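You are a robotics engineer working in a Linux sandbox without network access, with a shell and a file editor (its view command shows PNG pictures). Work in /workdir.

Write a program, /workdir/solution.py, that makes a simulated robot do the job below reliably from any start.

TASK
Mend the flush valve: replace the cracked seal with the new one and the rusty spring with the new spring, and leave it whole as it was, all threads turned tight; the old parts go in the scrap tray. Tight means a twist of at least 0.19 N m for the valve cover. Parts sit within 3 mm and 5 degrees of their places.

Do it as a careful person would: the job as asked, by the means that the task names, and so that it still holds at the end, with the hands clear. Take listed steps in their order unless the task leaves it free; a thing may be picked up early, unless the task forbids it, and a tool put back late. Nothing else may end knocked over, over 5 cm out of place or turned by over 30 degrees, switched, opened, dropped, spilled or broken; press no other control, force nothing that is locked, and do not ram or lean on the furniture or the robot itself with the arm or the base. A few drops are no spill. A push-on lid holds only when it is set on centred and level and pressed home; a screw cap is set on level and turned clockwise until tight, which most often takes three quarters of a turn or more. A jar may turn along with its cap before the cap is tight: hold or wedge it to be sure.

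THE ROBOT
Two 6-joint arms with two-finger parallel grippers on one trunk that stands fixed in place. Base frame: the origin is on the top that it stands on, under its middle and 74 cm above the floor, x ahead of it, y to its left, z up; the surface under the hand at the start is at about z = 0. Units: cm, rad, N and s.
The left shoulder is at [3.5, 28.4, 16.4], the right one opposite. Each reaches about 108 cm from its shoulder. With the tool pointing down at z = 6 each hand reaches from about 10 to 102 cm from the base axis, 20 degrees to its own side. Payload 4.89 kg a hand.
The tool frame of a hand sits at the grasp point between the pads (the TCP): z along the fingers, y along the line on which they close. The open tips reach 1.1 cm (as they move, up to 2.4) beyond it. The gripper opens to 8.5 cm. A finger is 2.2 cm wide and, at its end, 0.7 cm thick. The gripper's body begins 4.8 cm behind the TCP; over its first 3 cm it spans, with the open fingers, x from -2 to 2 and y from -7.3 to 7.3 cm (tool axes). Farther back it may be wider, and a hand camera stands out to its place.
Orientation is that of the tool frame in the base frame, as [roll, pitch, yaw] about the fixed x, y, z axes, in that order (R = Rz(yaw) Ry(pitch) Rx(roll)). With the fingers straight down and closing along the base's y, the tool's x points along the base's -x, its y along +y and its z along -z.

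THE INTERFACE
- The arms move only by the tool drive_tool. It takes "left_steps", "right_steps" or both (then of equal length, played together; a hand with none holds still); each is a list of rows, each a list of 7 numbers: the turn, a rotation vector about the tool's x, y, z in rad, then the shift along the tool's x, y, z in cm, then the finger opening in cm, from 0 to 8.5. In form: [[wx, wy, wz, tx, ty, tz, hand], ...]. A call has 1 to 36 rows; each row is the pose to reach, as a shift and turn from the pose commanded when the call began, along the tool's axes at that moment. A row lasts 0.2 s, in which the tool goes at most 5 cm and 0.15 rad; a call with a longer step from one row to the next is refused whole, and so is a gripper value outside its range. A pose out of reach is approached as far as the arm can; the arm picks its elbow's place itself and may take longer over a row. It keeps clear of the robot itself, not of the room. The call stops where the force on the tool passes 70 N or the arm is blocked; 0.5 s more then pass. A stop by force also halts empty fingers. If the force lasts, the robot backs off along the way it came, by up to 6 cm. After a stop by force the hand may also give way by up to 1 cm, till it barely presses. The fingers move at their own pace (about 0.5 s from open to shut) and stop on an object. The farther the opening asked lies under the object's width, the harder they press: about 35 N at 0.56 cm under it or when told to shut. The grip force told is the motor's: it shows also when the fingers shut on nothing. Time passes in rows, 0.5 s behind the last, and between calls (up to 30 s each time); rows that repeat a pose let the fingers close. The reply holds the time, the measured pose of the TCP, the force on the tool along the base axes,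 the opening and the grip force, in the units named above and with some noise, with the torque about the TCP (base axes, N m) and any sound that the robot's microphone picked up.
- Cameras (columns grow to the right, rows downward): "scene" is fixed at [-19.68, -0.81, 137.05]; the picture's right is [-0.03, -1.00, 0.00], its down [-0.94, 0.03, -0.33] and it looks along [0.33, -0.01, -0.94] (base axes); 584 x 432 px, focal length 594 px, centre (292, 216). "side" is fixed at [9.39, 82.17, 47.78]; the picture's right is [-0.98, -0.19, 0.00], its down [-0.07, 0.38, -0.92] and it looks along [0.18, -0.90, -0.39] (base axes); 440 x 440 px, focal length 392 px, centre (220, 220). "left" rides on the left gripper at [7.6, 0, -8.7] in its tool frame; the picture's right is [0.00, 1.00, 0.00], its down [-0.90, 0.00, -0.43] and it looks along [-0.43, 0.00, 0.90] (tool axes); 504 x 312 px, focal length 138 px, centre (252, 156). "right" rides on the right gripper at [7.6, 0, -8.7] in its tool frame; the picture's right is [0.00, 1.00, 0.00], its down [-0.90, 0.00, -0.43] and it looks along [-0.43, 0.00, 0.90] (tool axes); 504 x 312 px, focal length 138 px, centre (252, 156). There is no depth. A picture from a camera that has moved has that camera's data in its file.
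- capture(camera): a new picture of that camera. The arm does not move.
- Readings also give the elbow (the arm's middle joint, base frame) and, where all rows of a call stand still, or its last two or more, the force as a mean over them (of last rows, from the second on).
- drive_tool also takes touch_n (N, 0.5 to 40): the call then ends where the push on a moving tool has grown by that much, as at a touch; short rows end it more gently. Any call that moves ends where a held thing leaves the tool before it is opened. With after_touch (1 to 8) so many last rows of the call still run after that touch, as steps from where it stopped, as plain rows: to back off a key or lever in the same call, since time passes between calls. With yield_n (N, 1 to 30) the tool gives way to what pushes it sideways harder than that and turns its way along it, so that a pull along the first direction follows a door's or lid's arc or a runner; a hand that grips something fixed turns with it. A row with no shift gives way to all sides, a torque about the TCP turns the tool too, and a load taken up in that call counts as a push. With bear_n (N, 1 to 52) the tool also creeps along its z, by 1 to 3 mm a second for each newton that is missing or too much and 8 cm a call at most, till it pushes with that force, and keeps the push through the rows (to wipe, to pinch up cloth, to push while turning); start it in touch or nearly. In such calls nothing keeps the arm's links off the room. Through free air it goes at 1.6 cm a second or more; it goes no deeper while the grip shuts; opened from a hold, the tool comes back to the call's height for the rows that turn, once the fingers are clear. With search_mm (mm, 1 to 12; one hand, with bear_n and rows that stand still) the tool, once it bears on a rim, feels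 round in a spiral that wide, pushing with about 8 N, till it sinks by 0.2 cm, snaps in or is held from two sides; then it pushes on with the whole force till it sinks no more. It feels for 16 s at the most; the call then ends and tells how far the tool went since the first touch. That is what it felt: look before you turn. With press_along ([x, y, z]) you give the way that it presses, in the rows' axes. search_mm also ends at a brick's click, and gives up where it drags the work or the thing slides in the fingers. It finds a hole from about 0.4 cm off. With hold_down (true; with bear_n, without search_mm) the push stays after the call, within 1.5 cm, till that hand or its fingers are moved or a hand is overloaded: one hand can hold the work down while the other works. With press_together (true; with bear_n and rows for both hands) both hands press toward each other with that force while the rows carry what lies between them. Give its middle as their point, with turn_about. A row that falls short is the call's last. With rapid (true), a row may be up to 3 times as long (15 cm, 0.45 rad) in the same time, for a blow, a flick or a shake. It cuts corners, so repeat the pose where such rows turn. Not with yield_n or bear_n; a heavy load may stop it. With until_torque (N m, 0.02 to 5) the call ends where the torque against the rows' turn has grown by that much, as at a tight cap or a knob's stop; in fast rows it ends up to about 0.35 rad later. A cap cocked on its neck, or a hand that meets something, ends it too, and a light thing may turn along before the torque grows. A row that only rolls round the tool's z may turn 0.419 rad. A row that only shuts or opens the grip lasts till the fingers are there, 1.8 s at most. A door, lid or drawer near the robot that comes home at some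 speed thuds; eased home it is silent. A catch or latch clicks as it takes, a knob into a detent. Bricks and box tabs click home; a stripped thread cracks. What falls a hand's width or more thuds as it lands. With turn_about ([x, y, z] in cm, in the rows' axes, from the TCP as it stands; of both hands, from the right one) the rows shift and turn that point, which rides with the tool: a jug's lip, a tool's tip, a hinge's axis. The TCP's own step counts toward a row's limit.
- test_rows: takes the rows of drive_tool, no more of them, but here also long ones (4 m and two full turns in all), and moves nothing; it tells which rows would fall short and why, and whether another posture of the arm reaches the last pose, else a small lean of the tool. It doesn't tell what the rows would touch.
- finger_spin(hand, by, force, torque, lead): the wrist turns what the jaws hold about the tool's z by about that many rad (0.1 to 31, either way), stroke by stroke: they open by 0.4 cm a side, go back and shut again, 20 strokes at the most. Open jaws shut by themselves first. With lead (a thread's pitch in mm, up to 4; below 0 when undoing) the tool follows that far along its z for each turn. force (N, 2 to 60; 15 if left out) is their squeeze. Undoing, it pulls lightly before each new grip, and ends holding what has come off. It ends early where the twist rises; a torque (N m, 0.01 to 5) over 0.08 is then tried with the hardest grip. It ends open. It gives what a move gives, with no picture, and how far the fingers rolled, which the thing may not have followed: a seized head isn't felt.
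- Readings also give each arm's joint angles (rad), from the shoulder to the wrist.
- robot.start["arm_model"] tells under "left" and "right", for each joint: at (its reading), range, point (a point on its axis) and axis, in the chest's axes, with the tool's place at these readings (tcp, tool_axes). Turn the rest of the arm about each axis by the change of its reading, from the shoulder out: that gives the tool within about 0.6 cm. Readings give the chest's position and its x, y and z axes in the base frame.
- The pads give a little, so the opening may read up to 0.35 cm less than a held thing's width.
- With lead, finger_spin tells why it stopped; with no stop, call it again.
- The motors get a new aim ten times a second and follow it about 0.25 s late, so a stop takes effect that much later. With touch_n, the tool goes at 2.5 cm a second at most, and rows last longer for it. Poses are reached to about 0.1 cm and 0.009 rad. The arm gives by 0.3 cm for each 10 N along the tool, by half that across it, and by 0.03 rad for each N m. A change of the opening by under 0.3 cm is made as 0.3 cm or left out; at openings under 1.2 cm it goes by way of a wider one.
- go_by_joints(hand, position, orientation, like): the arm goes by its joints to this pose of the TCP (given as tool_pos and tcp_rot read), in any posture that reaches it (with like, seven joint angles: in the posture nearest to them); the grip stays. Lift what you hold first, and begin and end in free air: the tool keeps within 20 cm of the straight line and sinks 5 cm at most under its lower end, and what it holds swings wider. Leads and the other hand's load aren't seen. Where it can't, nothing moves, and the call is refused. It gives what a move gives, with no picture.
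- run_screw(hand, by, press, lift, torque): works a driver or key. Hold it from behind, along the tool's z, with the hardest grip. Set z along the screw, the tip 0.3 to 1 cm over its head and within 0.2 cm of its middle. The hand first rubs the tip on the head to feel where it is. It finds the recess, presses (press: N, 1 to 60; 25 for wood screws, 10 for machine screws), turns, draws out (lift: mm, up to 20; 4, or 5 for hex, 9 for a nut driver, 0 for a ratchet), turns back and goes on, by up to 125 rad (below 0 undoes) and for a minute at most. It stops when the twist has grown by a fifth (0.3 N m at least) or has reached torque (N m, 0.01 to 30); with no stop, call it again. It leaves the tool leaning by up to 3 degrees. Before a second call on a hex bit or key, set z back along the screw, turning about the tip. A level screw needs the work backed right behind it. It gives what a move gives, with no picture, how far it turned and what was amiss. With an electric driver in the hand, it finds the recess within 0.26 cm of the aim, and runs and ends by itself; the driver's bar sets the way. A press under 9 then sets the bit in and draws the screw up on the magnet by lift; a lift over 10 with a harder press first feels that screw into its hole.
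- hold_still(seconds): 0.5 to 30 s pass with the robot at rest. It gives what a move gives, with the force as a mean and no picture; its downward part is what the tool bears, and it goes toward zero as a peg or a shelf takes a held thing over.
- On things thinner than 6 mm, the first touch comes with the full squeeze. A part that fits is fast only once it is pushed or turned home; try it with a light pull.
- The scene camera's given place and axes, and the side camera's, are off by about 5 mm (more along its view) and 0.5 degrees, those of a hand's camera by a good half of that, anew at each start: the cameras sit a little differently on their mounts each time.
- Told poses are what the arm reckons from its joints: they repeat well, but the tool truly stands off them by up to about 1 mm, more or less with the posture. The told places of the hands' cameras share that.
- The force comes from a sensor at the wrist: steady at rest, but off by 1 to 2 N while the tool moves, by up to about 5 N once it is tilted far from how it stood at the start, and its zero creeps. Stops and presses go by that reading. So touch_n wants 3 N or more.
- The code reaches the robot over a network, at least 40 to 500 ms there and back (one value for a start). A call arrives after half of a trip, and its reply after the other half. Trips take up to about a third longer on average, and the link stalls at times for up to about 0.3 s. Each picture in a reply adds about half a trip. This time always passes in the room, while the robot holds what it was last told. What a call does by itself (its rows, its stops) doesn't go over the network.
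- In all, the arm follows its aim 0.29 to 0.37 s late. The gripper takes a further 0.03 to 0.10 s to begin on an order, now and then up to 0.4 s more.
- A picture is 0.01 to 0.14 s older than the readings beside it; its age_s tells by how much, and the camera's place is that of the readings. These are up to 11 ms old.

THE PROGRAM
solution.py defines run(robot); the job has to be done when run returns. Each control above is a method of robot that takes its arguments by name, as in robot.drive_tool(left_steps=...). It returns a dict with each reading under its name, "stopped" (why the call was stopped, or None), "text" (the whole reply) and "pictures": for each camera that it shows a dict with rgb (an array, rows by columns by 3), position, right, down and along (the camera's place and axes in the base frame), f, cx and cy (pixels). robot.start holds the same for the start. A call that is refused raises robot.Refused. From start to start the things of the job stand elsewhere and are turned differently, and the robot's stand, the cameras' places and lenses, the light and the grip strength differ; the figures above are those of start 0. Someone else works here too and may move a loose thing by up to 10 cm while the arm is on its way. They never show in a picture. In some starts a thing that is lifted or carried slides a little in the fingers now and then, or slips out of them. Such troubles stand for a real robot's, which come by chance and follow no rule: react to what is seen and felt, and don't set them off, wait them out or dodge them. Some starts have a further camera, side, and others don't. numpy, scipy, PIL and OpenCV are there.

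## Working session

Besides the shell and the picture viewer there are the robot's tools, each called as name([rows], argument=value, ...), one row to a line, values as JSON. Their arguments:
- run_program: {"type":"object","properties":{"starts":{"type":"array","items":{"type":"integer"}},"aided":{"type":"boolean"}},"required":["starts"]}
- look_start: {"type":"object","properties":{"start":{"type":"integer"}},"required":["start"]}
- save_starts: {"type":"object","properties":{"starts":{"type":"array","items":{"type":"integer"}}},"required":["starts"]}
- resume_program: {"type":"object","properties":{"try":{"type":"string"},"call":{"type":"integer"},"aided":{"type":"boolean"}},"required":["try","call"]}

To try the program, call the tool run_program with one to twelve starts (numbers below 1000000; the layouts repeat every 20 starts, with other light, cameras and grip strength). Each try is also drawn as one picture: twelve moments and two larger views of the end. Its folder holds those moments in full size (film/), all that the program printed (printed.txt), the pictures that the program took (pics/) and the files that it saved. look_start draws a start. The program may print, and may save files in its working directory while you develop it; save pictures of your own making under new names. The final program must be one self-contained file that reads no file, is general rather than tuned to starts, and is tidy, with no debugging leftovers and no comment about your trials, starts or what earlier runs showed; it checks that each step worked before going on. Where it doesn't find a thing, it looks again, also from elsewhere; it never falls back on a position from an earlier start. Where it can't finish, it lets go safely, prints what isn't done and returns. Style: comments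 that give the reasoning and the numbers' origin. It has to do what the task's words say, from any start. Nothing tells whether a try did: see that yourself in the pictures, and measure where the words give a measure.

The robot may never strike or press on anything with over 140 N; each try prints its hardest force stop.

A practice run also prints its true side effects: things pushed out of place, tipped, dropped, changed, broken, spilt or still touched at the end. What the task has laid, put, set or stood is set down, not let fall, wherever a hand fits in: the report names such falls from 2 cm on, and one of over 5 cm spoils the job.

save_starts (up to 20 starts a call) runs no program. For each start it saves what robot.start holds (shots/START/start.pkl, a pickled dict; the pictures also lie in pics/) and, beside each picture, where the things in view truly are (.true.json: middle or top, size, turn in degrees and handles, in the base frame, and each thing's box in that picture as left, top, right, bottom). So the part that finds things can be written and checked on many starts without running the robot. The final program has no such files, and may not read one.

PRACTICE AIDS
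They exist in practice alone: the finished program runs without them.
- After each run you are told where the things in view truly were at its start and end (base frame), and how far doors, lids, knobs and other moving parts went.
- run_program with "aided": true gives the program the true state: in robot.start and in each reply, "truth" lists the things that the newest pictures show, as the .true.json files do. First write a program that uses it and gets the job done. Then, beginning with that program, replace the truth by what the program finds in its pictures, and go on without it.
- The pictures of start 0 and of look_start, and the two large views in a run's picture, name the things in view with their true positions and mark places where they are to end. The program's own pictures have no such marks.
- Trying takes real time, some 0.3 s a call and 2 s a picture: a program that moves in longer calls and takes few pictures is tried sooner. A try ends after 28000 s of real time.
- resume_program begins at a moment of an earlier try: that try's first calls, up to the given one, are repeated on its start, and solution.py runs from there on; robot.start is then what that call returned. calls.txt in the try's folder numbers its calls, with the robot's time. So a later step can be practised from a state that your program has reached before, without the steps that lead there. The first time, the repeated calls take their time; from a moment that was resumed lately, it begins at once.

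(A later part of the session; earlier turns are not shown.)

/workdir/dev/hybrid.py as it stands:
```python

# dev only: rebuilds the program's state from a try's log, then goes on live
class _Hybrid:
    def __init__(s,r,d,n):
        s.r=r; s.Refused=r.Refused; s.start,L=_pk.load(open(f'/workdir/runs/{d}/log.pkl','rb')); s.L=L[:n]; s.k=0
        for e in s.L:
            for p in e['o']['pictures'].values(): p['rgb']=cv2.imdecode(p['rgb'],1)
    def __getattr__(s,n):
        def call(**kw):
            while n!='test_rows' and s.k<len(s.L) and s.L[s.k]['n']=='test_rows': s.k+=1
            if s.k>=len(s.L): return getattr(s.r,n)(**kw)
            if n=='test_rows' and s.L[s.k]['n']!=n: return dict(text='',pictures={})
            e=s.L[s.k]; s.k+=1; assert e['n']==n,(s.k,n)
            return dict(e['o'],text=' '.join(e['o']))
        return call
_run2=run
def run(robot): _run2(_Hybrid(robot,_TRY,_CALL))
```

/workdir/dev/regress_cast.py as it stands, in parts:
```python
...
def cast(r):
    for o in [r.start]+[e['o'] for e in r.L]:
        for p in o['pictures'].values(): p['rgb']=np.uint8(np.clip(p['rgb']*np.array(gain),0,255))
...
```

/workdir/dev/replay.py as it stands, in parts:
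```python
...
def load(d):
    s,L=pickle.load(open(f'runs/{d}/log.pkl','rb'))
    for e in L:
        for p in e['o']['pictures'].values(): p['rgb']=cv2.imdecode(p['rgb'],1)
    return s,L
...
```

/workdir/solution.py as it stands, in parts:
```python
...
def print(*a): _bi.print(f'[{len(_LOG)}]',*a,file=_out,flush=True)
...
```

resume_program(try="030_start99", call=335, aided=true)

```text
start 99: the program ran to its end; ended at 831 s after 169 calls; force stops 0; side effects: none; picture: runs/031_start99/film.png
truly, at the start (base frame, cm): new seal middle [6.7, -21.4, 0.5], turned -13.0 degrees; new spring middle [15.1, -24.5, 1.0], turned 59.0 degrees; valve cover middle [19.3, -15.0, 11.5], turned -90.0 degrees; push button middle [19.3, -15.0, 17.6], turned -90.0 degrees; scrap top [22.8, 12.0, 0.4], turned -90.0 degrees; leaflet middle [51.2, -28.2, 13.3], turned -102.0 degrees
truly, at the end (base frame, cm): new seal middle [19.3, -15.0, 9.0], turned 17.0 degrees; new spring middle [19.3, -15.0, 13.0], turned 91.0 degrees; valve cover middle [19.3, -15.0, 11.5], turned -37.0 degrees; push button middle [19.3, -15.0, 17.6], turned -134.0 degrees; cracked seal middle [23.1, 14.6, 0.9], turned -164.0 degrees; rusty spring middle [23.0, 8.1, 1.4], turned -163.0 degrees; scrap top [22.8, 12.0, 0.4], turned -90.0 degrees
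real 845 cpu 9 ['[557] The valve is mended.']
```

```bash
cd /workdir && tail -8 runs/031_start99/log.txt | cut -c1-160; python dev/show.py 031_start99 385 402 "valve cover" | cut -c1-260; python dev/show.py 030_start98 146 153 | cut -c1-120
```

```text
[348] DROP valve cover [ 23.4 -22.8  33.6  -0.9   0. ]
[350] Setback: the valve cover has slipped out of the fingers.
[390] Setback: the right arm fell short of a pose.
[436] Setback: the valve cover has slipped out of the fingers.
[520] The valve cover took a twist of 0.69 N m.
[521] The valve cover is on the stem.
[552] The push button is on the stem.
[557] The valve is mended.
386 553s move/follow  (28.04 -32.28 8.02) y1.83 F(-0.7 0.4 -1.9) T(0.00 -0.07 -0.01) g 5.61 26.8   valve cov(28.0 -32.3 6.7)15
387 557s plumb/follow touch_n=3.5 (28.04 -32.30 4.10) y1.83 F(-1.1 -0.1 -1.5) T(0.02 -0.12 -0.04) g 5.61 26.7 STOP row 16: touch  valve cov(28.1 -32.3 2.8)15
388 558s release/set_fingers  (28.05 -32.30 4.11) y1.83 F(-1.1 0.2 0.3) T(-0.01 -0.13 -0.03) g 7.95 0.1   valve cov(27.9 -32.4 2.8)15
389 567s move/follow  (28.20 -32.80 7.79) y1.83 F(-1.6 0.4 0.7) T(-0.07 -0.13 -0.14) g 7.95 0.0  {'right hand out of reach, approached as far as the arm can': "row 7 (row 7: the arm would meet the robot's body; short by 0.3 cm and 0.087 rad)"} valve cov(27.9 -
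390 570s move/follow  (27.98 -32.29 4.08) y1.84 F(-1.1 0.5 0.7) T(-0.09 -0.12 -0.03) g 7.95 0.1   valve cov(27.9 -32.4 2.8)15
391 571s move/follow  (27.95 -32.25 8.08) y1.83 F(-0.5 0.4 0.5) T(-0.04 -0.05 -0.01) g 7.95 0.1   valve cov(27.9 -32.4 2.8)15
394 577s move/follow  (50.12 -28.38 44.33) y-3.14 F(-0.6 0.6 0.5) T(-0.12 -0.06 0.01) g 8.52 0.0   valve cov(27.9 -32.4 2.8)15
395 579s move/follow  (24.02 -28.66 66.39) y-3.14 F(-0.4 0.0 -0.5) T(0.00 -0.02 0.00) g 8.52 0.1   valve cov(27.9 -32.4 2.8)15
396 581s move/follow  (50.07 28.63 44.40) y3.14 F(0.6 -0.3 0.4) T(0.05 0.08 -0.01) g 8.52 0.0   valve cov(27.9 -32.4 2.8)15
399 586s move/follow  (19.27 -14.97 23.47) y2.10 F(1.3 0.3 0.7) T(-0.04 0.20 -0.01) g 8.52 0.0   valve cov(27.9 -32.4 2.8)15
402 589s gauge/roll  (19.34 -15.04 23.48) y-1.93 F(1.1 1.0 -0.4) T(-0.14 0.18 0.01) g 8.52 0.0   valve cov(27.9 -32.4 2.8)15
146 capture side attempt/lies_well/locate/leads/fixed_views 
148 258s _mv/move  (42.70 -7.18 13.49) y-1.31 F(2.4 1.5 0.8) T(-0.12 0.32 -0.25) g 8.51 0.0   
149 259s settle/set_fingers  (42.70 -7.18 13.49) y-1.31 F(2.3 1.3 0.8) T(-0.10 0.32 -0.24) g 8.51 0.1   
150 capture right attempt/lies_well/locate/look_down/look 
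151 262s _mv/move  (42.70 -7.18 13.49) y-1.31 F(2.3 1.2 1.0) T(-0.07 0.32 -0.23) g 8.51 0.0   
153 264s _mv/move  (35.66 -3.31 13.46) y-1.05 F(2.9 1.4 0.7) T(-0.14 0.37 -0.28) g 8.51 0.1   
```

```bash
cd /workdir && (cat src/*.py dev/x7.py dev/wrap.py dev/hybrid.py; echo "_TRY,_CALL='030_start98',150
_tr=Job.transfer
def _t2(s,p,g):
    if p is s.new_seal: raise GiveUp('enough')
    return _tr(s,p,g)
Job.transfer=_t2") > solution.py
```

```text
(no output)
```

resume_program(try="030_start98", call=150, aided=true)

```text
start 98: the program ran to its end; ended at 303 s after 29 calls; force stops 0; side effects: none; picture: runs/032_start98/film.png
truly, at the start (base frame, cm): new seal middle [25.6, -45.2, 0.5], turned -71.0 degrees; new spring middle [33.6, -19.9, 1.0], turned -167.0 degrees; valve cover middle [24.3, -15.0, 11.5], turned -90.0 degrees; push button middle [24.3, -15.0, 17.6], turned -90.0 degrees; scrap top [27.8, 12.0, 0.4], turned -90.0 degrees; leaflet middle [52.6, -21.5, 13.3], turned -106.0 degrees
truly, at the end (base frame, cm): new seal middle [25.6, -45.2, 0.5], turned -71.0 degrees; piston middle [40.9, 9.1, 0.7], turned -55.0 degrees; strainer middle [36.0, -3.9, 0.6], turned -88.0 degrees; new spring middle [33.6, -19.9, 1.0], turned -167.0 degrees; spring retainer middle [29.0, -5.1, 0.5], turned -84.0 degrees; valve cover middle [25.8, -28.3, 4.2], turned 79.0 degrees; push button middle [18.1, -1.0, 1.2], turned -60.0 degrees; cracked seal middle [28.0, 13.1, 0.9], turned -34.0 degrees; rusty spring middle [28.1, 8.3, 1.4], turned -134.0 degrees; scrap top [27.8, 12.0, 0.4], turned -90.0 degrees
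real 352 cpu 6 ['[202] Not done: the new seal to the stem, the piston to the stem, the strainer to the stem, the new spring to the stem, the spring retainer to the stem, the valve cover to the stem, the push button to the stem']
```

```bash
cd /workdir && cat src/*.py > solution.py && awk 'length>120{print FILENAME": "FNR}' src/*.py; cat > /tmp/q.py <<'EOF'
import pickle,numpy as np,cv2
out=pickle.load(open('/tmp/cast.pkl','rb'))
R=[]
for n,cam,p,rgb in out:
    if cam not in('left','right'): continue
    g=np.float32(rgb[...,1]); hp=g-cv2.GaussianBlur(g,(0,0),1.5)
    m=(g>70)&(g<180); noise=1.48*np.median(np.abs(hp[m]))
    s=cv2.GaussianBlur(g,(0,0),0.5); w=cv2.GaussianBlur(g,(0,0),2.5)
    e=np.hypot(*np.gradient(s)); e2=np.hypot(*np.gradient(w))
    R.append((n,cam,noise,np.percentile(e,99.7)/np.percentile(e2,99.3),(rgb>=254).any(-1).mean(),np.median(g[:150,150:350]),p['f']))
A=np.array([r[2:] for r in R]); np.set_printoptions(precision=2,suppress=True)
print('noise sharp clip level f'); print(np.percentile(A,[0,1,10,50,90,99,100],axis=0))
for k,sg in ((2,-1),(3,1),(4,-1),(5,1),(5,-1)): print(k,[(r[0],r[1][0],round(float(r[k]),2)) for r in sorted(R,key=lambda r:sg*r[k])[:5]])
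EOF
timeout 100 python /tmp/q.py
```

```text
noise sharp clip level f
[[  0.74   2.32   0.    75.   138.5 ]
 [  0.81   2.67   0.    78.71 138.5 ]
 [  0.91   3.03   0.   102.   138.5 ]
 [  1.41   3.81   0.   121.   138.5 ]
 [  2.33   4.9    0.01 140.3  138.5 ]
 [  2.6    5.65   0.04 154.43 138.5 ]
 [  2.74   5.85   0.06 164.   138.5 ]]
2 [('216', 'r', 2.74), ('1016', 'r', 2.69), ('29', 'l', 2.65), ('93', 'l', 2.56), ('48', 'l', 2.55)]
3 [('1016', 'l', 2.32), ('216', 'l', 2.4), ('56', 'l', 2.63), ('87', 'r', 2.7), ('202', 'l', 2.73)]
4 [('32', 'r', 0.06), ('92', 'r', 0.06), ('104', 'r', 0.04), ('200', 'r', 0.04), ('1', 'l', 0.03)]
5 [('1015', 'l', 75.0), ('95', 'l', 76.0), ('75', 'l', 77.0), ('87', 'r', 80.0), ('35', 'l', 86.0)]
5 [('200', 'r', 164.0), ('18', 'r', 156.0), ('32', 'r', 155.0), ('4', 'l', 154.0), ('29', 'l', 154.0)]
```

run_program(starts=[2000,2001,2002,2003,2004,2005,2006,2007,2008,2009,2010,2011])

```text
start 2000: the program ran to its end; ended at 603 s after 371 calls; force stops 0; side effects: none; picture: runs/033_start2000/film.png
truly, at the start (base frame, cm): new seal middle [9.9, -20.9, 0.5], turned 164.0 degrees; new spring middle [16.2, -30.9, 1.0], turned -36.0 degrees; valve cover middle [19.3, 0.0, 11.5], turned -90.0 degrees; push button middle [19.3, 0.0, 17.6], turned -90.0 degrees; scrap top [22.8, 27.0, 0.4], turned -90.0 degrees; leaflet middle [44.5, -13.8, 13.3], turned -108.0 degrees
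truly, at the end (base frame, cm): new seal middle [19.3, 0.0, 9.0], turned -107.0 degrees; valve cover middle [19.3, 0.0, 11.5], turned 105.0 degrees; push button middle [19.3, 0.0, 17.6], turned -75.0 degrees; cracked seal middle [22.5, 29.1, 0.9], turned 135.0 degrees; rusty spring middle [22.8, 23.4, 1.4], turned -105.0 degrees; scrap top [22.8, 27.0, 0.4], turned -90.0 degrees
The push button is on the bench.
The valve cover is on the bench.
The spring retainer is on the bench.
The rusty spring is in the tray.
The strainer is on the bench.
The piston is on the bench.
The cracked seal is in the tray.
The new seal is on the stem.
The piston is on the stem.
The strainer is on the stem.
The new spring is on the stem.
The spring retainer is on the stem.
The valve cover took a twist of 0.72 N m.
The valve cover is on the stem.
The push button is on the stem.
The valve is mended.

start 2001: the program ran to its end; ended at 617 s after 371 calls; force stops 0; side effects: none; picture: runs/033_start2001/film.png
truly, at the start (base frame, cm): new seal middle [10.0, -22.8, 0.5], turned 114.0 degrees; new spring middle [29.9, -14.7, 1.0], turned 59.0 degrees; valve cover middle [24.3, -5.0, 11.5], turned -90.0 degrees; push button middle [24.3, -5.0, 17.6], turned -90.0 degrees; scrap top [27.8, 22.0, 0.4], turned -90.0 degrees; leaflet middle [58.8, -12.0, 13.3], turned -91.0 degrees; scrap tray middle [27.8, 22.0, 1.5], turned -90.0 degrees
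truly, at the end (base frame, cm): new spring middle [24.3, -5.0, 13.0], turned -136.0 degrees; valve cover middle [24.3, -5.0, 11.5], turned 113.0 degrees; push button middle [24.3, -5.0, 17.6], turned -90.0 degrees; cracked seal middle [27.5, 23.0, 0.9], turned -180.0 degrees; rusty spring middle [27.5, 18.4, 1.4], turned -127.0 degrees; scrap top [27.8, 22.0, 0.4], turned -90.0 degrees
The push button is on the bench.
The valve cover is on the bench.
The spring retainer is on the bench.
The rusty spring is in the tray.
The strainer is on the bench.
The piston is on the bench.
The cracked seal is in the tray.
The new seal is on the stem.
The piston is on the stem.
The strainer is on the stem.
The new spring is on the stem.
The spring retainer is on the stem.
The valve cover took a twist of 0.69 N m.
The valve cover is on the stem.
The push button is on the stem.
The valve is mended.

start 2002: the program ran to its end; ended at 696 s after 404 calls; force stops 0; side effects: none; picture: runs/033_start2002/film.png
truly, at the start (base frame, cm): new seal middle [34.9, -26.9, 0.5], turned 67.0 degrees; new spring middle [22.5, -40.6, 1.0], turned 78.0 degrees; valve cover middle [24.3, -15.0, 11.5], turned -90.0 degrees; push button middle [24.3, -15.0, 17.6], turned -90.0 degrees; scrap top [27.8, 12.0, 0.4], turned -90.0 degrees; leaflet middle [58.0, -16.8, 13.3], turned -82.0 degrees
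truly, at the end (base frame, cm): new seal middle [24.3, -14.9, 9.0], turned -173.0 degrees; new spring middle [24.3, -14.9, 13.0], turned -177.0 degrees; valve cover middle [24.3, -15.0, 11.5], turned 93.0 degrees; push button middle [24.3, -15.0, 17.6], turned -105.0 degrees; cracked seal middle [28.0, 12.5, 0.9], turned -164.0 degrees; rusty spring middle [28.0, 7.9, 1.4], turned -163.0 degrees; scrap top [27.8, 12.0, 0.4], turned -90.0 degrees
The push button is on the bench.
The valve cover is on the bench.
The spring retainer is on the bench.
The rusty spring is in the tray.
The strainer is on the bench.
The piston is on the bench.
The cracked seal is in the tray.
The new seal is on the stem.
The piston is on the stem.
Setback: the strainer isn't where it was.
The strainer is on the stem.
The new spring is on the stem.
The spring retainer is on the stem.
The valve cover took a twist of 0.74 N m.
The valve cover is on the stem.
Setback: the push button doesn't go down the stem.
The push button is on the stem.
The valve is mended.

start 2003: the program ran to its end; ended at 633 s after 395 calls; force stops 0; side effects: none; picture: runs/033_start2003/film.png
truly, at the start (base frame, cm): new seal middle [22.9, -21.9, 0.5], turned -173.0 degrees; new spring middle [28.3, -28.7, 1.0], turned 45.0 degrees; valve cover middle [19.3, -10.0, 11.5], turned -90.0 degrees; push button middle [19.3, -10.0, 17.6], turned -90.0 degrees; scrap top [22.8, 17.0, 0.4], turned -90.0 degrees; leaflet middle [48.9, -9.9, 13.3], turned -84.0 degrees
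truly, at the end (base frame, cm): new seal middle [19.4, -10.0, 9.0], turned 37.0 degrees; new spring middle [19.3, -10.0, 13.0], turned 159.0 degrees; valve cover middle [19.3, -10.0, 11.5], turned 97.0 degrees; push button middle [19.3, -10.0, 17.6], turned -90.0 degrees; cracked seal middle [22.8, 17.8, 0.9], turned 146.0 degrees; rusty spring middle [22.8, 13.3, 1.4], turned -164.0 degrees; scrap top [22.8, 17.0, 0.4], turned -90.0 degrees
The push button is on the bench.
The valve cover is on the bench.
Setback: the spring retainer has slipped out of the fingers.
The spring retainer is on the bench.
The rusty spring is in the tray.
The strainer is on the bench.
The piston is on the bench.
The cracked seal is in the tray.
The new seal is on the stem.
The piston is on the stem.
The strainer is on the stem.
Setback: the new spring isn't where it was.
The new spring is on the stem.
The spring retainer is on the stem.
The valve cover took a twist of 0.48 N m.
The valve cover is on the stem.
The push button is on the stem.
The valve is mended.

start 2004: the program ran to its end; ended at 738 s after 427 calls; force stops 0; side effects: none; picture: runs/033_start2004/film.png
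truly, at the start (base frame, cm): new seal middle [20.3, -23.4, 0.5], turned 17.0 degrees; new spring middle [24.5, -14.3, 1.0], turned 16.0 degrees; valve cover middle [19.3, 0.0, 11.5], turned -90.0 degrees; push button middle [19.3, 0.0, 17.6], turned -90.0 degrees; scrap top [22.8, 27.0, 0.4], turned -90.0 degrees; leaflet middle [50.6, 12.2, 13.3], turned -74.0 degrees
truly, at the end (base frame, cm): new seal middle [19.3, 0.0, 9.0], turned -76.0 degrees; new spring middle [19.3, 0.0, 13.0], turned -13.0 degrees; valve cover middle [19.3, 0.0, 11.5], turned 75.0 degrees; push button middle [19.3, 0.0, 17.7], turned -75.0 degrees; cracked seal middle [23.0, 25.4, 0.9], turned -60.0 degrees; rusty spring middle [22.7, 31.1, 1.4], turned -75.0 degrees; scrap top [22.8, 27.0, 0.4], turned -90.0 degrees
The push button is on the bench.
The valve cover is on the bench.
The spring retainer is on the bench.
The rusty spring is in the tray.
The strainer is on the bench.
The piston is on the bench.
The cracked seal is in the tray.
Setback: the new seal isn't where it was.
The new seal is on the stem.
Setback: the piston has slipped out of the fingers.
The piston is on the stem.
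The strainer is on the stem.
The new spring is on the stem.
The spring retainer is on the stem.
The valve cover took a twist of 0.83 N m.
The valve cover is on the stem.
The push button is on the stem.
The valve is mended.

start 2005: the program ran to its end; ended at 559 s after 369 calls; force stops 0; side effects: none; picture: runs/033_start2005/film.png
truly, at the start (base frame, cm): new seal middle [10.3, 9.6, 0.5], turned -32.0 degrees; new spring middle [5.0, -16.3, 1.0], turned -67.0 degrees; valve cover middle [19.3, 0.0, 11.5], turned -90.0 degrees; push button middle [19.3, 0.0, 17.6], turned -90.0 degrees; scrap top [22.8, 27.0, 0.4], turned -90.0 degrees; leaflet middle [58.6, -4.7, 13.3], turned -79.0 degrees
truly, at the end (base frame, cm): new seal middle [19.3, 0.1, 9.0], turned 74.0 degrees; new spring middle [19.3, 0.0, 13.0], turned 39.0 degrees; valve cover middle [19.3, 0.0, 11.5], turned 106.0 degrees; push button middle [19.3, 0.0, 17.6], turned -75.0 degrees; cracked seal middle [22.5, 29.0, 0.9], turned 119.0 degrees; rusty spring middle [22.7, 23.4, 1.4], turned -121.0 degrees; scrap top [22.8, 27.0, 0.4], turned -90.0 degrees
The push button is on the bench.
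The valve cover is on the bench.
The spring retainer is on the bench.
The rusty spring is in the tray.
The strainer is on the bench.
The piston is on the bench.
The cracked seal is in the tray.
The new seal is on the stem.
The piston is on the stem.
The strainer is on the stem.
The new spring is on the stem.
The spring retainer is on the stem.
The valve cover took a twist of 0.83 N m.
The valve cover is on the stem.
The push button is on the stem.
The valve is mended.

start 2006: the program ran to its end; ended at 689 s after 364 calls; force stops 0; side effects: none; picture: runs/033_start2006/film.png
truly, at the start (base frame, cm): new seal middle [23.6, -16.8, 0.5], turned -63.0 degrees; new spring middle [13.3, -19.3, 1.0], turned 30.0 degrees; valve cover middle [19.3, -5.0, 11.5], turned -90.0 degrees; push button middle [19.3, -5.0, 17.6], turned -90.0 degrees; scrap top [22.8, 22.0, 0.4], turned -90.0 degrees; leaflet middle [51.2, 1.3, 13.3], turned -78.0 degrees
truly, at the end (base frame, cm): new seal middle [19.3, -5.0, 9.0], turned 12.0 degrees; valve cover middle [19.3, -5.0, 11.5], turned 110.0 degrees; push button middle [19.3, -5.0, 17.6], turned -89.0 degrees; cracked seal middle [22.7, 24.2, 0.9], turned 104.0 degrees; rusty spring middle [22.8, 18.8, 1.4], turned -122.0 degrees; scrap top [22.8, 22.0, 0.4], turned -90.0 degrees
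The push button is on the bench.
The valve cover is on the bench.
The spring retainer is on the bench.
The rusty spring is in the tray.
The strainer is on the bench.
The piston is on the bench.
The cracked seal is in the tray.
The new seal is on the stem.
The piston is on the stem.
The strainer is on the stem.
The new spring is on the stem.
The spring retainer is on the stem.
The valve cover took a twist of 0.72 N m.
The valve cover is on the stem.
The push button is on the stem.
The valve is mended.

start 2007: the program ran to its end; ended at 672 s after 364 calls; force stops 0; side effects: none; picture: runs/033_start2007/film.png
truly, at the start (base frame, cm): new seal middle [21.2, -20.4, 0.5], turned 22.0 degrees; new spring middle [28.8, -28.7, 1.0], turned -166.0 degrees; valve cover middle [24.3, -10.0, 11.5], turned -90.0 degrees; push button middle [24.3, -10.0, 17.6], turned -90.0 degrees; scrap top [27.8, 17.0, 0.4], turned -90.0 degrees; leaflet middle [60.0, -6.4, 13.3], turned -105.0 degrees
truly, at the end (base frame, cm): new seal middle [24.4, -10.0, 9.0], turned -128.0 degrees; new spring middle [24.3, -10.0, 13.0], turned -60.0 degrees; valve cover middle [24.3, -10.0, 11.5], turned 103.0 degrees; push button middle [24.3, -10.0, 17.7], turned -74.0 degrees; cracked seal middle [28.0, 17.3, 0.9], turned -165.0 degrees; rusty spring middle [28.0, 12.9, 1.4], turned -163.0 degrees; scrap top [27.8, 17.0, 0.4], turned -90.0 degrees
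The push button is on the bench.
The valve cover is on the bench.
The spring retainer is on the bench.
The rusty spring is in the tray.
The strainer is on the bench.
The piston is on the bench.
The cracked seal is in the tray.
The new seal is on the stem.
The piston is on the stem.
The strainer is on the stem.
The new spring is on the stem.
The spring retainer is on the stem.
The valve cover took a twist of 0.67 N m.
The valve cover is on the stem.
The push button is on the stem.
The valve is mended.

start 2008: the program ran to its end; ended at 584 s after 388 calls; force stops 0; side effects: none; picture: runs/033_start2008/film.png
truly, at the start (base frame, cm): new seal middle [21.5, -12.4, 0.5], turned 113.0 degrees; new spring middle [9.0, -7.3, 1.0], turned -109.0 degrees; valve cover middle [19.3, 0.0, 11.5], turned -90.0 degrees; push button middle [19.3, 0.0, 17.6], turned -90.0 degrees; scrap top [22.8, 27.0, 0.4], turned -90.0 degrees; leaflet middle [58.3, 11.0, 13.3], turned -96.0 degrees
truly, at the end (base frame, cm): new seal middle [19.4, 0.0, 9.0], turned 68.0 degrees; new spring middle [19.1, -0.1, 13.0], turned 173.0 degrees; valve cover middle [19.3, 0.0, 11.5], turned 74.0 degrees; push button middle [19.3, 0.0, 17.6], turned -75.0 degrees; cracked seal middle [23.0, 24.5, 0.9], turned -59.0 degrees; rusty spring middle [22.7, 31.1, 1.4], turned -75.0 degrees; scrap top [22.8, 27.0, 0.4], turned -90.0 degrees
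The push button is on the bench.
The valve cover is on the bench.
The spring retainer is on the bench.
The rusty spring is in the tray.
The strainer is on the bench.
The piston is on the bench.
The cracked seal is in the tray.
The new seal is on the stem.
The piston is on the stem.
The strainer is on the stem.
The new spring is on the stem.
The spring retainer is on the stem.
The valve cover took a twist of 0.46 N m.
The valve cover is on the stem.
The push button is on the stem.
The valve is mended.

start 2009: the program ran to its end; ended at 675 s after 369 calls; force stops 0; side effects: none; picture: runs/033_start2009/film.png
truly, at the start (base frame, cm): new seal middle [39.1, -16.9, 0.5], turned 71.0 degrees; new spring middle [30.2, -29.1, 1.0], turned -147.0 degrees; valve cover middle [24.3, -15.0, 11.5], turned -90.0 degrees; push button middle [24.3, -15.0, 17.6], turned -90.0 degrees; scrap top [27.8, 12.0, 0.4], turned -90.0 degrees; leaflet middle [57.9, -12.5, 13.3], turned -87.0 degrees
truly, at the end (base frame, cm): new seal middle [24.4, -15.0, 9.0], turned 174.0 degrees; new spring middle [24.3, -15.0, 13.0], turned -43.0 degrees; valve cover middle [24.3, -15.0, 11.5], turned 92.0 degrees; push button middle [24.3, -15.0, 17.7], turned -91.0 degrees; cracked seal middle [27.8, 14.3, 0.9], turned -164.0 degrees; rusty spring middle [27.8, 8.0, 1.4], turned -164.0 degrees; scrap top [27.8, 12.0, 0.4], turned -90.0 degrees
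The push button is on the bench.
The valve cover is on the bench.
The spring retainer is on the bench.
The rusty spring is in the tray.
The strainer is on the bench.
The piston is on the bench.
The cracked seal is in the tray.
The new seal is on the stem.
The piston is on the stem.
The strainer is on the stem.
The new spring is on the stem.
The spring retainer is on the stem.
The valve cover took a twist of 0.56 N m.
The valve cover is on the stem.
The push button is on the stem.
The valve is mended.

start 2010: the program ran to its end; ended at 638 s after 369 calls; force stops 0; side effects: none; picture: runs/033_start2010/film.png
truly, at the start (base frame, cm): new seal middle [13.3, -15.0, 0.5], turned -151.0 degrees; new spring middle [30.6, -9.5, 1.0], turned -150.0 degrees; valve cover middle [24.3, -5.0, 11.5], turned -90.0 degrees; push button middle [24.3, -5.0, 17.6], turned -90.0 degrees; scrap top [27.8, 22.0, 0.4], turned -90.0 degrees
truly, at the end (base frame, cm): new seal middle [24.4, -5.0, 9.0], turned -2.0 degrees; new spring middle [24.3, -5.0, 13.0], turned -1.0 degrees; valve cover middle [24.3, -5.0, 11.5], turned 93.0 degrees; push button middle [24.3, -5.0, 17.6], turned -90.0 degrees; cracked seal middle [27.5, 23.0, 0.9], turned -179.0 degrees; rusty spring middle [27.5, 18.5, 1.4], turned -134.0 degrees; scrap top [27.8, 22.0, 0.4], turned -90.0 degrees
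The push button is on the bench.
The valve cover is on the bench.
The spring retainer is on the bench.
The rusty spring is in the tray.
The strainer is on the bench.
The piston is on the bench.
The cracked seal is in the tray.
The new seal is on the stem.
The piston is on the stem.
The strainer is on the stem.
The new spring is on the stem.
The spring retainer is on the stem.
The valve cover took a twist of 0.66 N m.
The valve cover is on the stem.
The push button is on the stem.
The valve is mended.

start 2011: the program ran to its end; ended at 671 s after 407 calls; force stops 0; side effects: none; picture: runs/033_start2011/film.png
truly, at the start (base frame, cm): new seal middle [23.5, -20.5, 0.5], turned 176.0 degrees; new spring middle [30.8, -15.6, 1.0], turned 157.0 degrees; valve cover middle [24.3, -5.0, 11.5], turned -90.0 degrees; push button middle [24.3, -5.0, 17.6], turned -90.0 degrees; scrap top [27.8, 22.0, 0.4], turned -90.0 degrees; leaflet middle [59.2, 8.3, 13.3], turned -100.0 degrees
truly, at the end (base frame, cm): new seal middle [24.4, -5.0, 9.0], turned -64.0 degrees; new spring middle [24.3, -5.0, 13.0], turned -83.0 degrees; valve cover middle [24.3, -5.0, 11.5], turned 94.0 degrees; push button middle [24.3, -5.0, 17.6], turned -110.0 degrees; cracked seal middle [27.6, 23.0, 0.9], turned -179.0 degrees; rusty spring middle [27.8, 18.5, 1.4], turned -134.0 degrees; scrap top [27.8, 22.0, 0.4], turned -90.0 degrees
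The push button is on the bench.
The valve cover is on the bench.
The spring retainer is on the bench.
The rusty spring is in the tray.
The strainer is on the bench.
The piston is on the bench.
The cracked seal is in the tray.
The new seal is on the stem.
The piston is on the stem.
The strainer is on the stem.
The new spring is on the stem.
The spring retainer is on the stem.
The valve cover took a twist of 0.72 N m.
The valve cover is on the stem.
Setback: the fingers shut to 0.0 cm, so they haven't got the push button.
The push button is on the stem.
The valve is mended.
```

```bash
cd /workdir && cp solution.py dev/final_v3.py && rm -rf dev/src_v3 && cp -r src dev/src_v3 && for s in 2002 2011 2008; do echo $s $(ls runs/033_start$s/pics/*.png | xargs -n1 basename | tail -22 | tr '\n' ' '); done; python - <<'EOF'
from PIL import Image,ImageDraw
import glob
W=Image.new('RGB',(6*300,2*260))
for r,s in enumerate((2002,2011)):
    fs=sorted(glob.glob(f'/workdir/runs/033_start{s}/pics/*.png'))[-6:]
    for k,f in enumerate(fs):
        im=Image.open(f).convert('RGB').crop((102,0,402,260)); ImageDraw.Draw(im).text((2,2),f'{s} '+f.split('/')[-1],fill='yellow'); W.paste(im,(k*300,r*260))
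W.save('/workdir/pics/m.png')
EOF
```

```text
2002 196_right.png 206_right.png 217_right.png 223_right.png 232_right.png 244_right.png 249_right.png 255_right.png 261_right.png 266_right.png 275_right.png 286_right.png 291_right.png 301_right.png 317_right.png 322_right.png 332_right.png 343_right.png 348_right.png 397_right.png 402_right.png 427_right.png
2011 205_right.png 216_right.png 221_right.png 231_right.png 242_right.png 247_right.png 256_right.png 267_right.png 273_right.png 282_right.png 299_right.png 304_right.png 313_right.png 324_right.png 329_right.png 383_right.png 388_right.png 398_right.png 403_right.png 409_right.png 423_right.png 428_right.png
2008 187_left.png 196_left.png 207_left.png 212_left.png 217_left.png 227_left.png 238_left.png 243_left.png 253_left.png 264_left.png 269_left.png 279_left.png 290_left.png 295_left.png 304_left.png 321_left.png 326_left.png 335_left.png 346_left.png 351_left.png 402_left.png 407_left.png
```

View /workdir/pics/m.png

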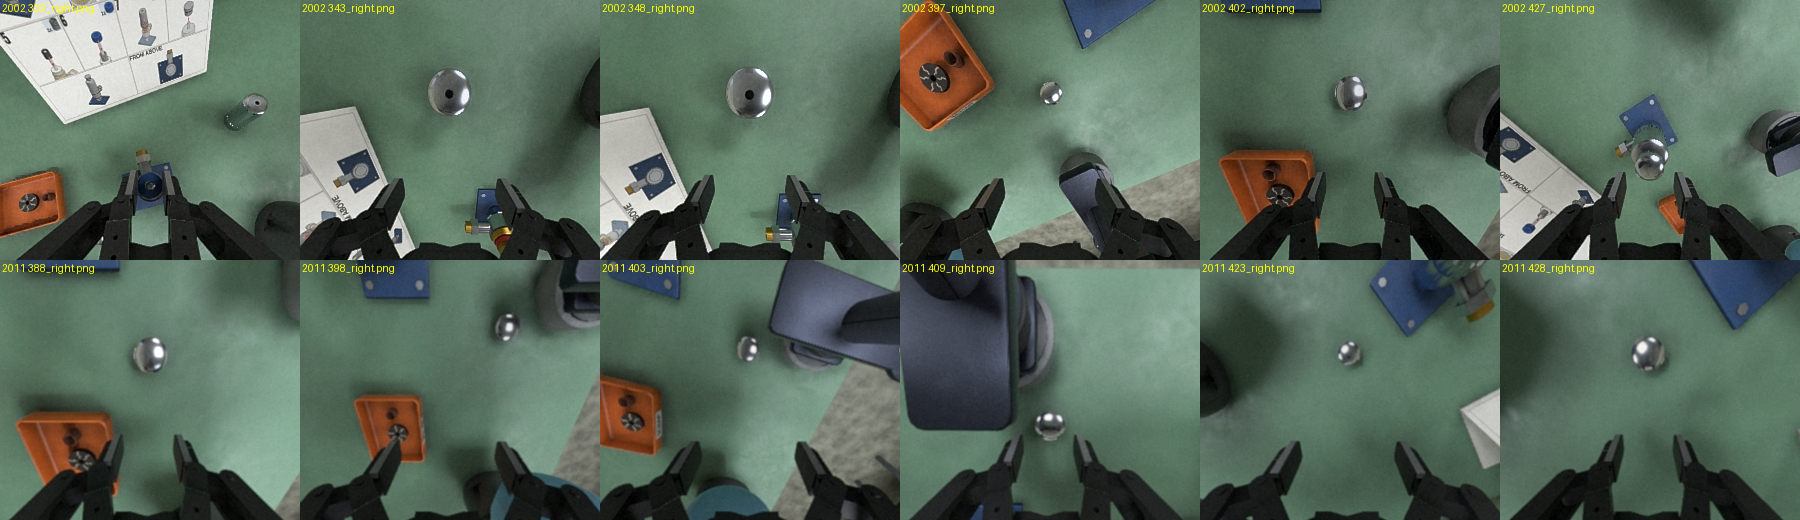

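View /workdir/runs/033_start2002/film.png

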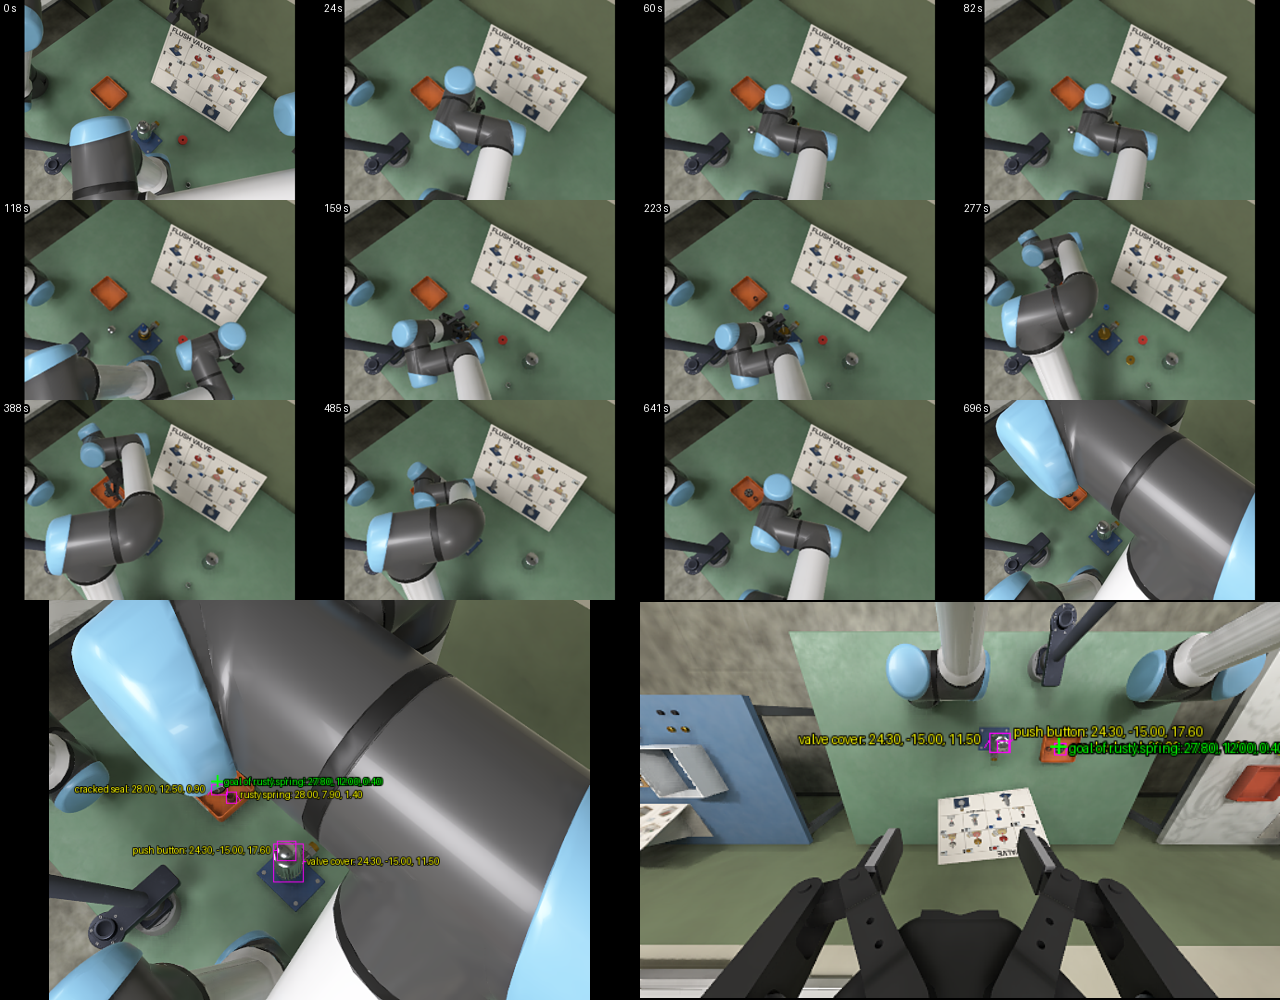

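```bash
cd /workdir && cat dev/spring.py; cat > dev/spring2.py <<'EOF'
import pickle,sys,numpy as np
np.set_printoptions(precision=2,suppress=True,linewidth=250)
for d in sys.argv[1:]:
    s,L=pickle.load(open(f'{d}/log.pkl','rb'))
    K=[k for k,e in enumerate(L) if 'centre_spring' in e['st']]
    if not K: continue
    sd='left' if 'left_steps' in L[K[0]]['kw'] else 'right'
    P=np.array([L[k]['o'][sd+'_tool_pos'] for k in [K[0]-1]+K]); 
    ax=np.array([t for t in s['truth'] if t['name']=='valve cover'][0]['centre'])
    def sp(k):
        T=[t for e in L[:k+1] for t in e['o'].get('truth',[]) if t['name']=='new spring']; return (np.array(T[-1]['centre'])-ax)[:2]
    print(d[5:],sd[0],'spans',np.array([np.linalg.norm((P[2]-P[1])[:2]),np.linalg.norm((P[4]-P[3])[:2])]),''.join('sT'[not L[k]['o']['stopped']] for k in K),'shift',(P[5]-P[0])[:2],'before',sp(K[0]-1),'set',sp(K[4]),'open',sp(K[4]+1),'up',sp(K[4]+2),'end',sp(len(L)))
EOF
timeout 300 python dev/spring2.py runs/029_* runs/030_*
```

```text
import pickle,sys,numpy as np,glob
from multiprocessing import Pool
def one(d):
    try: s,L=pickle.load(open(d+'/log.pkl','rb'))
    except Exception as e: return d+' nolog'
    if 'truth' not in s: return d+' unaided'
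    T={t['name']:t for t in s['truth']}
    if 'valve cover' not in T: return d+' ?'
    c=np.array(T['valve cover']['centre'][:2]); out=[]; last=None
    for k,e in enumerate(L,1):
        for t in e['o'].get('truth',[]):
            if t['name']=='new spring' and np.linalg.norm(t['centre'][:2]-c)<1.5:
                v=(tuple(np.round((t['centre'][:2]-c)*10).astype(int).tolist()),t['centre'][2],t['tilt'])
                if v!=last: out.append(f"{k}:{'/'.join(e['st'][-2:])}{v[0]}z{v[1]}t{v[2]}".replace(' ','')); last=v
    return d[5:]+' '+' '.join(out[-5:])
if __name__=='__main__':
    with Pool(6) as p:
        for r in p.imap(one,sys.argv[1:]): print(r)
029_start80 r spans [0.58 0.58] sssss shift [-0.06  0.  ] before [0.1 0. ] set [0.  0.1] open [0.  0.1] up [0.  0.1] end [-0.1  0.1]
029_start81 r spans [0.56 0.62] sssss shift [-0.12  0.03] before [0.2 0. ] set [0. 0.] open [0. 0.] up [0. 0.] end [0. 0.]
029_start82 r spans [0.58 0.59] sssss shift [ 0.01 -0.1 ] before [0.1 0.1] set [0. 0.] open [0. 0.] up [0. 0.] end [0. 0.]
029_start83 r spans [0.58 0.56] sssss shift [-0.02  0.01] before [0. 0.] set [0. 0.] open [0. 0.] up [0. 0.] end [0. 0.]
029_start85 r spans [0.58 0.58] sssss shift [ 0.19 -0.02] before [-0.1  0. ] set [0.1 0. ] open [0.1 0. ] up [0.1 0. ] end [0.1 0. ]
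029_start88 r spans [0.55 0.57] sssss shift [-0.08  0.07] before [0.1 0. ] set [0. 0.] open [0. 0.] up [0. 0.] end [0. 0.]
029_start89 r spans [0.57 0.6 ] sssss shift [-0.11 -0.01] before [0.1 0. ] set [0. 0.] open [0. 0.] up [0. 0.] end [0. 0.]
029_start90 r spans [0.51 0.56] sssss shift [-0.16 -0.07] before [0.1 0.1] set [0. 0.] open [0. 0.] up [0. 0.] end [-0.1  0.1]
029_start91 r spans [0.59 0.57] sssss shift [-0.02 -0.08] before [0.1 0.1] set [0. 0.] open [0. 0.] up [0. 0.] end [0. 0.]
029_start96 l spans [0.57 0.59] sssss shift [0.04 0.01] before [ 0.  -0.1] set [0. 0.] open [0. 0.] up [0. 0.] end [0. 0.]
030_start100 r spans [0.58 0.6 ] sssss shift [-0.07  0.1 ] before [ 0.1 -0.1] set [0. 0.] open [0. 0.] up [0. 0.] end [0. 0.]
030_start101 r spans [0.59 0.58] sssss shift [-0.09  0.03] before [0.1 0. ] set [0. 0.] open [0. 0.] up [0. 0.] end [0. 0.]
030_start104 r spans [0.56 0.57] sssss shift [-0.02  0.13] before [ 0.1 -0.1] set [0. 0.] open [0. 0.] up [0. 0.] end [0.1 0. ]
030_start110 r spans [0.57 0.57] sssss shift [0.03 0.01] before [0.  0.1] set [0.  0.1] open [0.  0.1] up [0.  0.1] end [0.  0.1]
030_start87 r spans [0.59 0.57] sssss shift [ 0.2  -0.02] before [-0.1  0. ] set [0. 0.] open [0. 0.] up [0. 0.] end [0. 0.]
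030_start93 r spans [0.6  0.57] sssss shift [0.02 0.03] before [0. 0.] set [0. 0.] open [0. 0.] up [0. 0.] end [0. 0.]
030_start94 l spans [0.55 0.58] sssss shift [0.02 0.05] before [ 0.  -0.1] set [ 0.  -0.1] open [ 0.  -0.1] up [ 0.  -0.1] end [ 0.  -0.1]
030_start95 l spans [0.55 0.59] sssss shift [-0.04  0.29] before [ 0.1 -0.3] set [0. 0.] open [0. 0.] up [0. 0.] end [0. 0.]
030_start97 l spans [0.54 0.62] sssss shift [-0.13  0.05] before [0.1 0. ] set [0. 0.] open [0. 0.] up [0. 0.] end [0. 0.]
030_start98 r spans [0.57 0.57] sssss shift [0.02 0.06] before [0. 0.] set [0.1 0. ] open [0.1 0. ] up [0.1 0. ] end [0.1 0. ]
030_start99 r spans [0.55 0.56] sssss shift [-0.19 -0.04] before [0.2 0. ] set [0. 0.] open [0. 0.] up [0. 0.] end [0. 0.]
```

```bash
cd /workdir && cat src/*.py dev/wrap.py > solution.py; df -h . | tail -1
```

```text
/dev/vda        252G  6.1G   76G   8% /
```

run_program(starts=[2008,2002,92,209,108,216,200,202], aided=true)

```text
start 2008: the program ran to its end; ended at 575 s after 505 calls; force stops 0; side effects: none; picture: runs/034_start2008/film.png
truly, at the start (base frame, cm): new seal middle [21.5, -12.4, 0.5], turned 113.0 degrees; new spring middle [9.0, -7.3, 1.0], turned -109.0 degrees; valve cover middle [19.3, 0.0, 11.5], turned -90.0 degrees; push button middle [19.3, 0.0, 17.6], turned -90.0 degrees; scrap top [22.8, 27.0, 0.4], turned -90.0 degrees; leaflet middle [58.3, 11.0, 13.3], turned -96.0 degrees
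truly, at the end (base frame, cm): new seal middle [19.3, 0.0, 9.0], turned 68.0 degrees; piston middle [19.3, 0.0, 10.2], turned -85.0 degrees; strainer middle [14.3, -28.8, 0.6], turned 7.0 degrees; new spring middle [9.0, -7.3, 1.0], turned -109.0 degrees; spring retainer middle [31.0, -11.0, 0.5], turned -104.0 degrees; valve cover middle [35.1, 10.1, 4.2], turned 110.0 degrees; push button middle [18.9, 14.0, 1.2], turned -60.0 degrees; cracked seal middle [23.1, 24.4, 0.9], turned -59.0 degrees; rusty spring middle [22.9, 31.1, 1.4], turned -75.0 degrees; scrap top [22.8, 27.0, 0.4], turned -90.0 degrees
real 580 cpu 14 ['[505] Not done: the strainer to the stem, the new spring to the stem, the spring retainer to the stem, the valve cover to the stem, the push button to the stem']

start 2002: the program ran to its end; ended at 652 s after 369 calls; force stops 0; side effects: none; picture: runs/034_start2002/film.png
truly, at the start (base frame, cm): new seal middle [34.9, -26.9, 0.5], turned 67.0 degrees; new spring middle [22.5, -40.6, 1.0], turned 78.0 degrees; valve cover middle [24.3, -15.0, 11.5], turned -90.0 degrees; push button middle [24.3, -15.0, 17.6], turned -90.0 degrees; scrap top [27.8, 12.0, 0.4], turned -90.0 degrees; leaflet middle [58.0, -16.8, 13.3], turned -82.0 degrees
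truly, at the end (base frame, cm): new seal middle [24.4, -15.0, 9.0], turned -173.0 degrees; new spring middle [24.4, -15.0, 13.0], turned -177.0 degrees; valve cover middle [24.3, -15.0, 11.5], turned 89.0 degrees; push button middle [24.3, -15.0, 17.6], turned -105.0 degrees; cracked seal middle [28.0, 12.5, 0.9], turned -164.0 degrees; rusty spring middle [28.0, 8.0, 1.4], turned -164.0 degrees; scrap top [27.8, 12.0, 0.4], turned -90.0 degrees
real 691 cpu 8 ['[369] The valve is mended.']

start 92: the program ran to its end; ended at 621 s after 403 calls; force stops 0; side effects: none; picture: runs/034_start92/film.png
truly, at the start (base frame, cm): new seal middle [9.3, -26.6, 0.5], turned 174.0 degrees; new spring middle [44.4, -13.5, 1.0], turned -155.0 degrees; valve cover middle [24.3, 5.0, 11.5], turned -90.0 degrees; push button middle [24.3, 5.0, 17.6], turned -90.0 degrees; scrap top [27.8, 32.0, 0.4], turned -90.0 degrees; leaflet middle [50.0, 17.5, 13.3], turned -89.0 degrees; scrap tray middle [27.8, 32.0, 1.5], turned -90.0 degrees
truly, at the end (base frame, cm): new seal middle [24.3, 5.0, 9.0], turned -126.0 degrees; piston middle [24.3, 5.0, 10.2], turned 116.0 degrees; strainer middle [24.4, 5.0, 11.5], turned -2.0 degrees; new spring middle [24.3, 5.0, 13.0], turned -5.0 degrees; valve cover middle [24.3, 5.0, 11.5], turned 110.0 degrees; push button middle [24.3, 5.0, 17.6], turned -75.0 degrees; cracked seal middle [28.0, 31.3, 0.9], turned -49.0 degrees; rusty spring middle [28.0, 36.0, 1.4], turned -46.0 degrees; scrap top [27.8, 32.0, 0.4], turned -90.0 degrees
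real 608 cpu 9 ['[403] The valve is mended.']

start 209: the program ran to its end; ended at 604 s after 365 calls; force stops 0; side effects: none; picture: runs/034_start209/film.png
truly, at the start (base frame, cm): new seal middle [39.1, -16.9, 0.5], turned 71.0 degrees; new spring middle [30.2, -29.0, 1.0], turned -147.0 degrees; valve cover middle [24.3, -15.0, 11.5], turned -90.0 degrees; push button middle [24.3, -15.0, 17.6], turned -90.0 degrees; scrap top [27.8, 12.0, 0.4], turned -90.0 degrees; leaflet middle [57.9, -12.5, 13.3], turned -87.0 degrees
truly, at the end (base frame, cm): new seal middle [24.3, -14.9, 9.0], turned 175.0 degrees; new spring middle [24.3, -14.9, 13.0], turned -43.0 degrees; valve cover middle [24.3, -15.0, 11.5], turned 93.0 degrees; push button middle [24.3, -15.0, 17.6], turned -98.0 degrees; cracked seal middle [28.0, 12.6, 0.9], turned -162.0 degrees; rusty spring middle [28.0, 8.0, 1.4], turned -162.0 degrees; scrap top [27.8, 12.0, 0.4], turned -90.0 degrees
real 627 cpu 8 ['[365] The valve is mended.']

start 108: the program ran to its end; ended at 553 s after 371 calls; force stops 0; side effects: none; picture: runs/034_start108/film.png
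truly, at the start (base frame, cm): new seal middle [21.5, -12.4, 0.5], turned 113.0 degrees; new spring middle [9.0, -7.3, 1.0], turned -109.0 degrees; valve cover middle [19.3, 0.0, 11.5], turned -90.0 degrees; push button middle [19.3, 0.0, 17.6], turned -90.0 degrees; scrap top [22.8, 27.0, 0.4], turned -90.0 degrees; leaflet middle [58.3, 11.0, 13.3], turned -96.0 degrees; scrap tray middle [22.8, 27.0, 1.5], turned -90.0 degrees
truly, at the end (base frame, cm): new seal middle [19.3, 0.1, 9.0], turned -80.0 degrees; new spring middle [19.4, 0.0, 13.0], turned 28.0 degrees; valve cover middle [19.3, 0.0, 11.5], turned 106.0 degrees; push button middle [19.3, 0.0, 17.6], turned -90.0 degrees; cracked seal middle [22.4, 29.1, 0.9], turned 121.0 degrees; rusty spring middle [22.5, 23.4, 1.4], turned -104.0 degrees; scrap top [22.8, 27.0, 0.4], turned -90.0 degrees
real 579 cpu 8 ['[371] The valve is mended.']

start 216: the program ran to its end; ended at 613 s after 367 calls; force stops 0; side effects: none; picture: runs/034_start216/film.png
truly, at the start (base frame, cm): new seal middle [25.6, 21.9, 0.5], turned -78.0 degrees; new spring middle [10.5, 8.3, 1.0], turned 60.0 degrees; valve cover middle [25.7, 5.0, 11.5], turned 90.0 degrees; push button middle [25.7, 5.0, 17.6], turned 90.0 degrees; scrap top [22.2, -22.0, 0.4], turned 90.0 degrees
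truly, at the end (base frame, cm): new seal middle [25.8, 5.0, 9.0], turned -64.0 degrees; new spring middle [25.7, 5.0, 13.0], turned 107.0 degrees; valve cover middle [25.7, 5.0, 11.5], turned -72.0 degrees; push button middle [25.7, 5.0, 17.6], turned 75.0 degrees; cracked seal middle [22.1, -24.5, 0.9], turned 45.0 degrees; rusty spring middle [22.1, -18.7, 1.4], turned -76.0 degrees; scrap top [22.2, -22.0, 0.4], turned 90.0 degrees
real 620 cpu 8 ['[367] The valve is mended.']

start 200: the program ran to its end; ended at 640 s after 391 calls; force stops 0; side effects: none; picture: runs/034_start200/film.png
truly, at the start (base frame, cm): new seal middle [9.9, -20.9, 0.5], turned 164.0 degrees; new spring middle [16.2, -30.9, 1.0], turned -36.0 degrees; valve cover middle [19.3, 0.0, 11.5], turned -90.0 degrees; push button middle [19.3, 0.0, 17.6], turned -90.0 degrees; scrap top [22.8, 27.0, 0.4], turned -90.0 degrees; leaflet middle [44.5, -13.8, 13.3], turned -108.0 degrees
truly, at the end (base frame, cm): new seal middle [19.3, 0.0, 9.0], turned -108.0 degrees; new spring middle [19.3, 0.1, 13.0], turned 50.0 degrees; valve cover middle [19.3, 0.0, 11.5], turned 105.0 degrees; push button middle [19.3, 0.0, 17.6], turned -76.0 degrees; cracked seal middle [22.4, 29.1, 0.9], turned 135.0 degrees; rusty spring middle [22.7, 23.3, 1.4], turned -104.0 degrees; scrap top [22.8, 27.0, 0.4], turned -90.0 degrees
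real 598 cpu 8 ['[391] The valve is mended.']

start 202: the program ran to its end; ended at 720 s after 379 calls; force stops 0; side effects: none; picture: runs/034_start202/film.png
truly, at the start (base frame, cm): new seal middle [34.9, -26.9, 0.5], turned 67.0 degrees; new spring middle [22.5, -40.6, 1.0], turned 78.0 degrees; valve cover middle [24.3, -15.0, 11.5], turned -90.0 degrees; push button middle [24.3, -15.0, 17.6], turned -90.0 degrees; scrap top [27.8, 12.0, 0.4], turned -90.0 degrees; leaflet middle [58.0, -16.8, 13.3], turned -82.0 degrees
truly, at the end (base frame, cm): new seal middle [24.3, -15.0, 9.0], turned -154.0 degrees; new spring middle [24.3, -15.0, 13.0], turned -177.0 degrees; valve cover middle [24.3, -15.0, 11.5], turned 93.0 degrees; push button middle [24.3, -15.0, 17.6], turned -105.0 degrees; cracked seal middle [27.9, 12.5, 0.9], turned -164.0 degrees; rusty spring middle [27.9, 8.0, 1.4], turned -163.0 degrees; scrap top [27.8, 12.0, 0.4], turned -90.0 degrees
real 699 cpu 8 ['[379] The valve is mended.']
```

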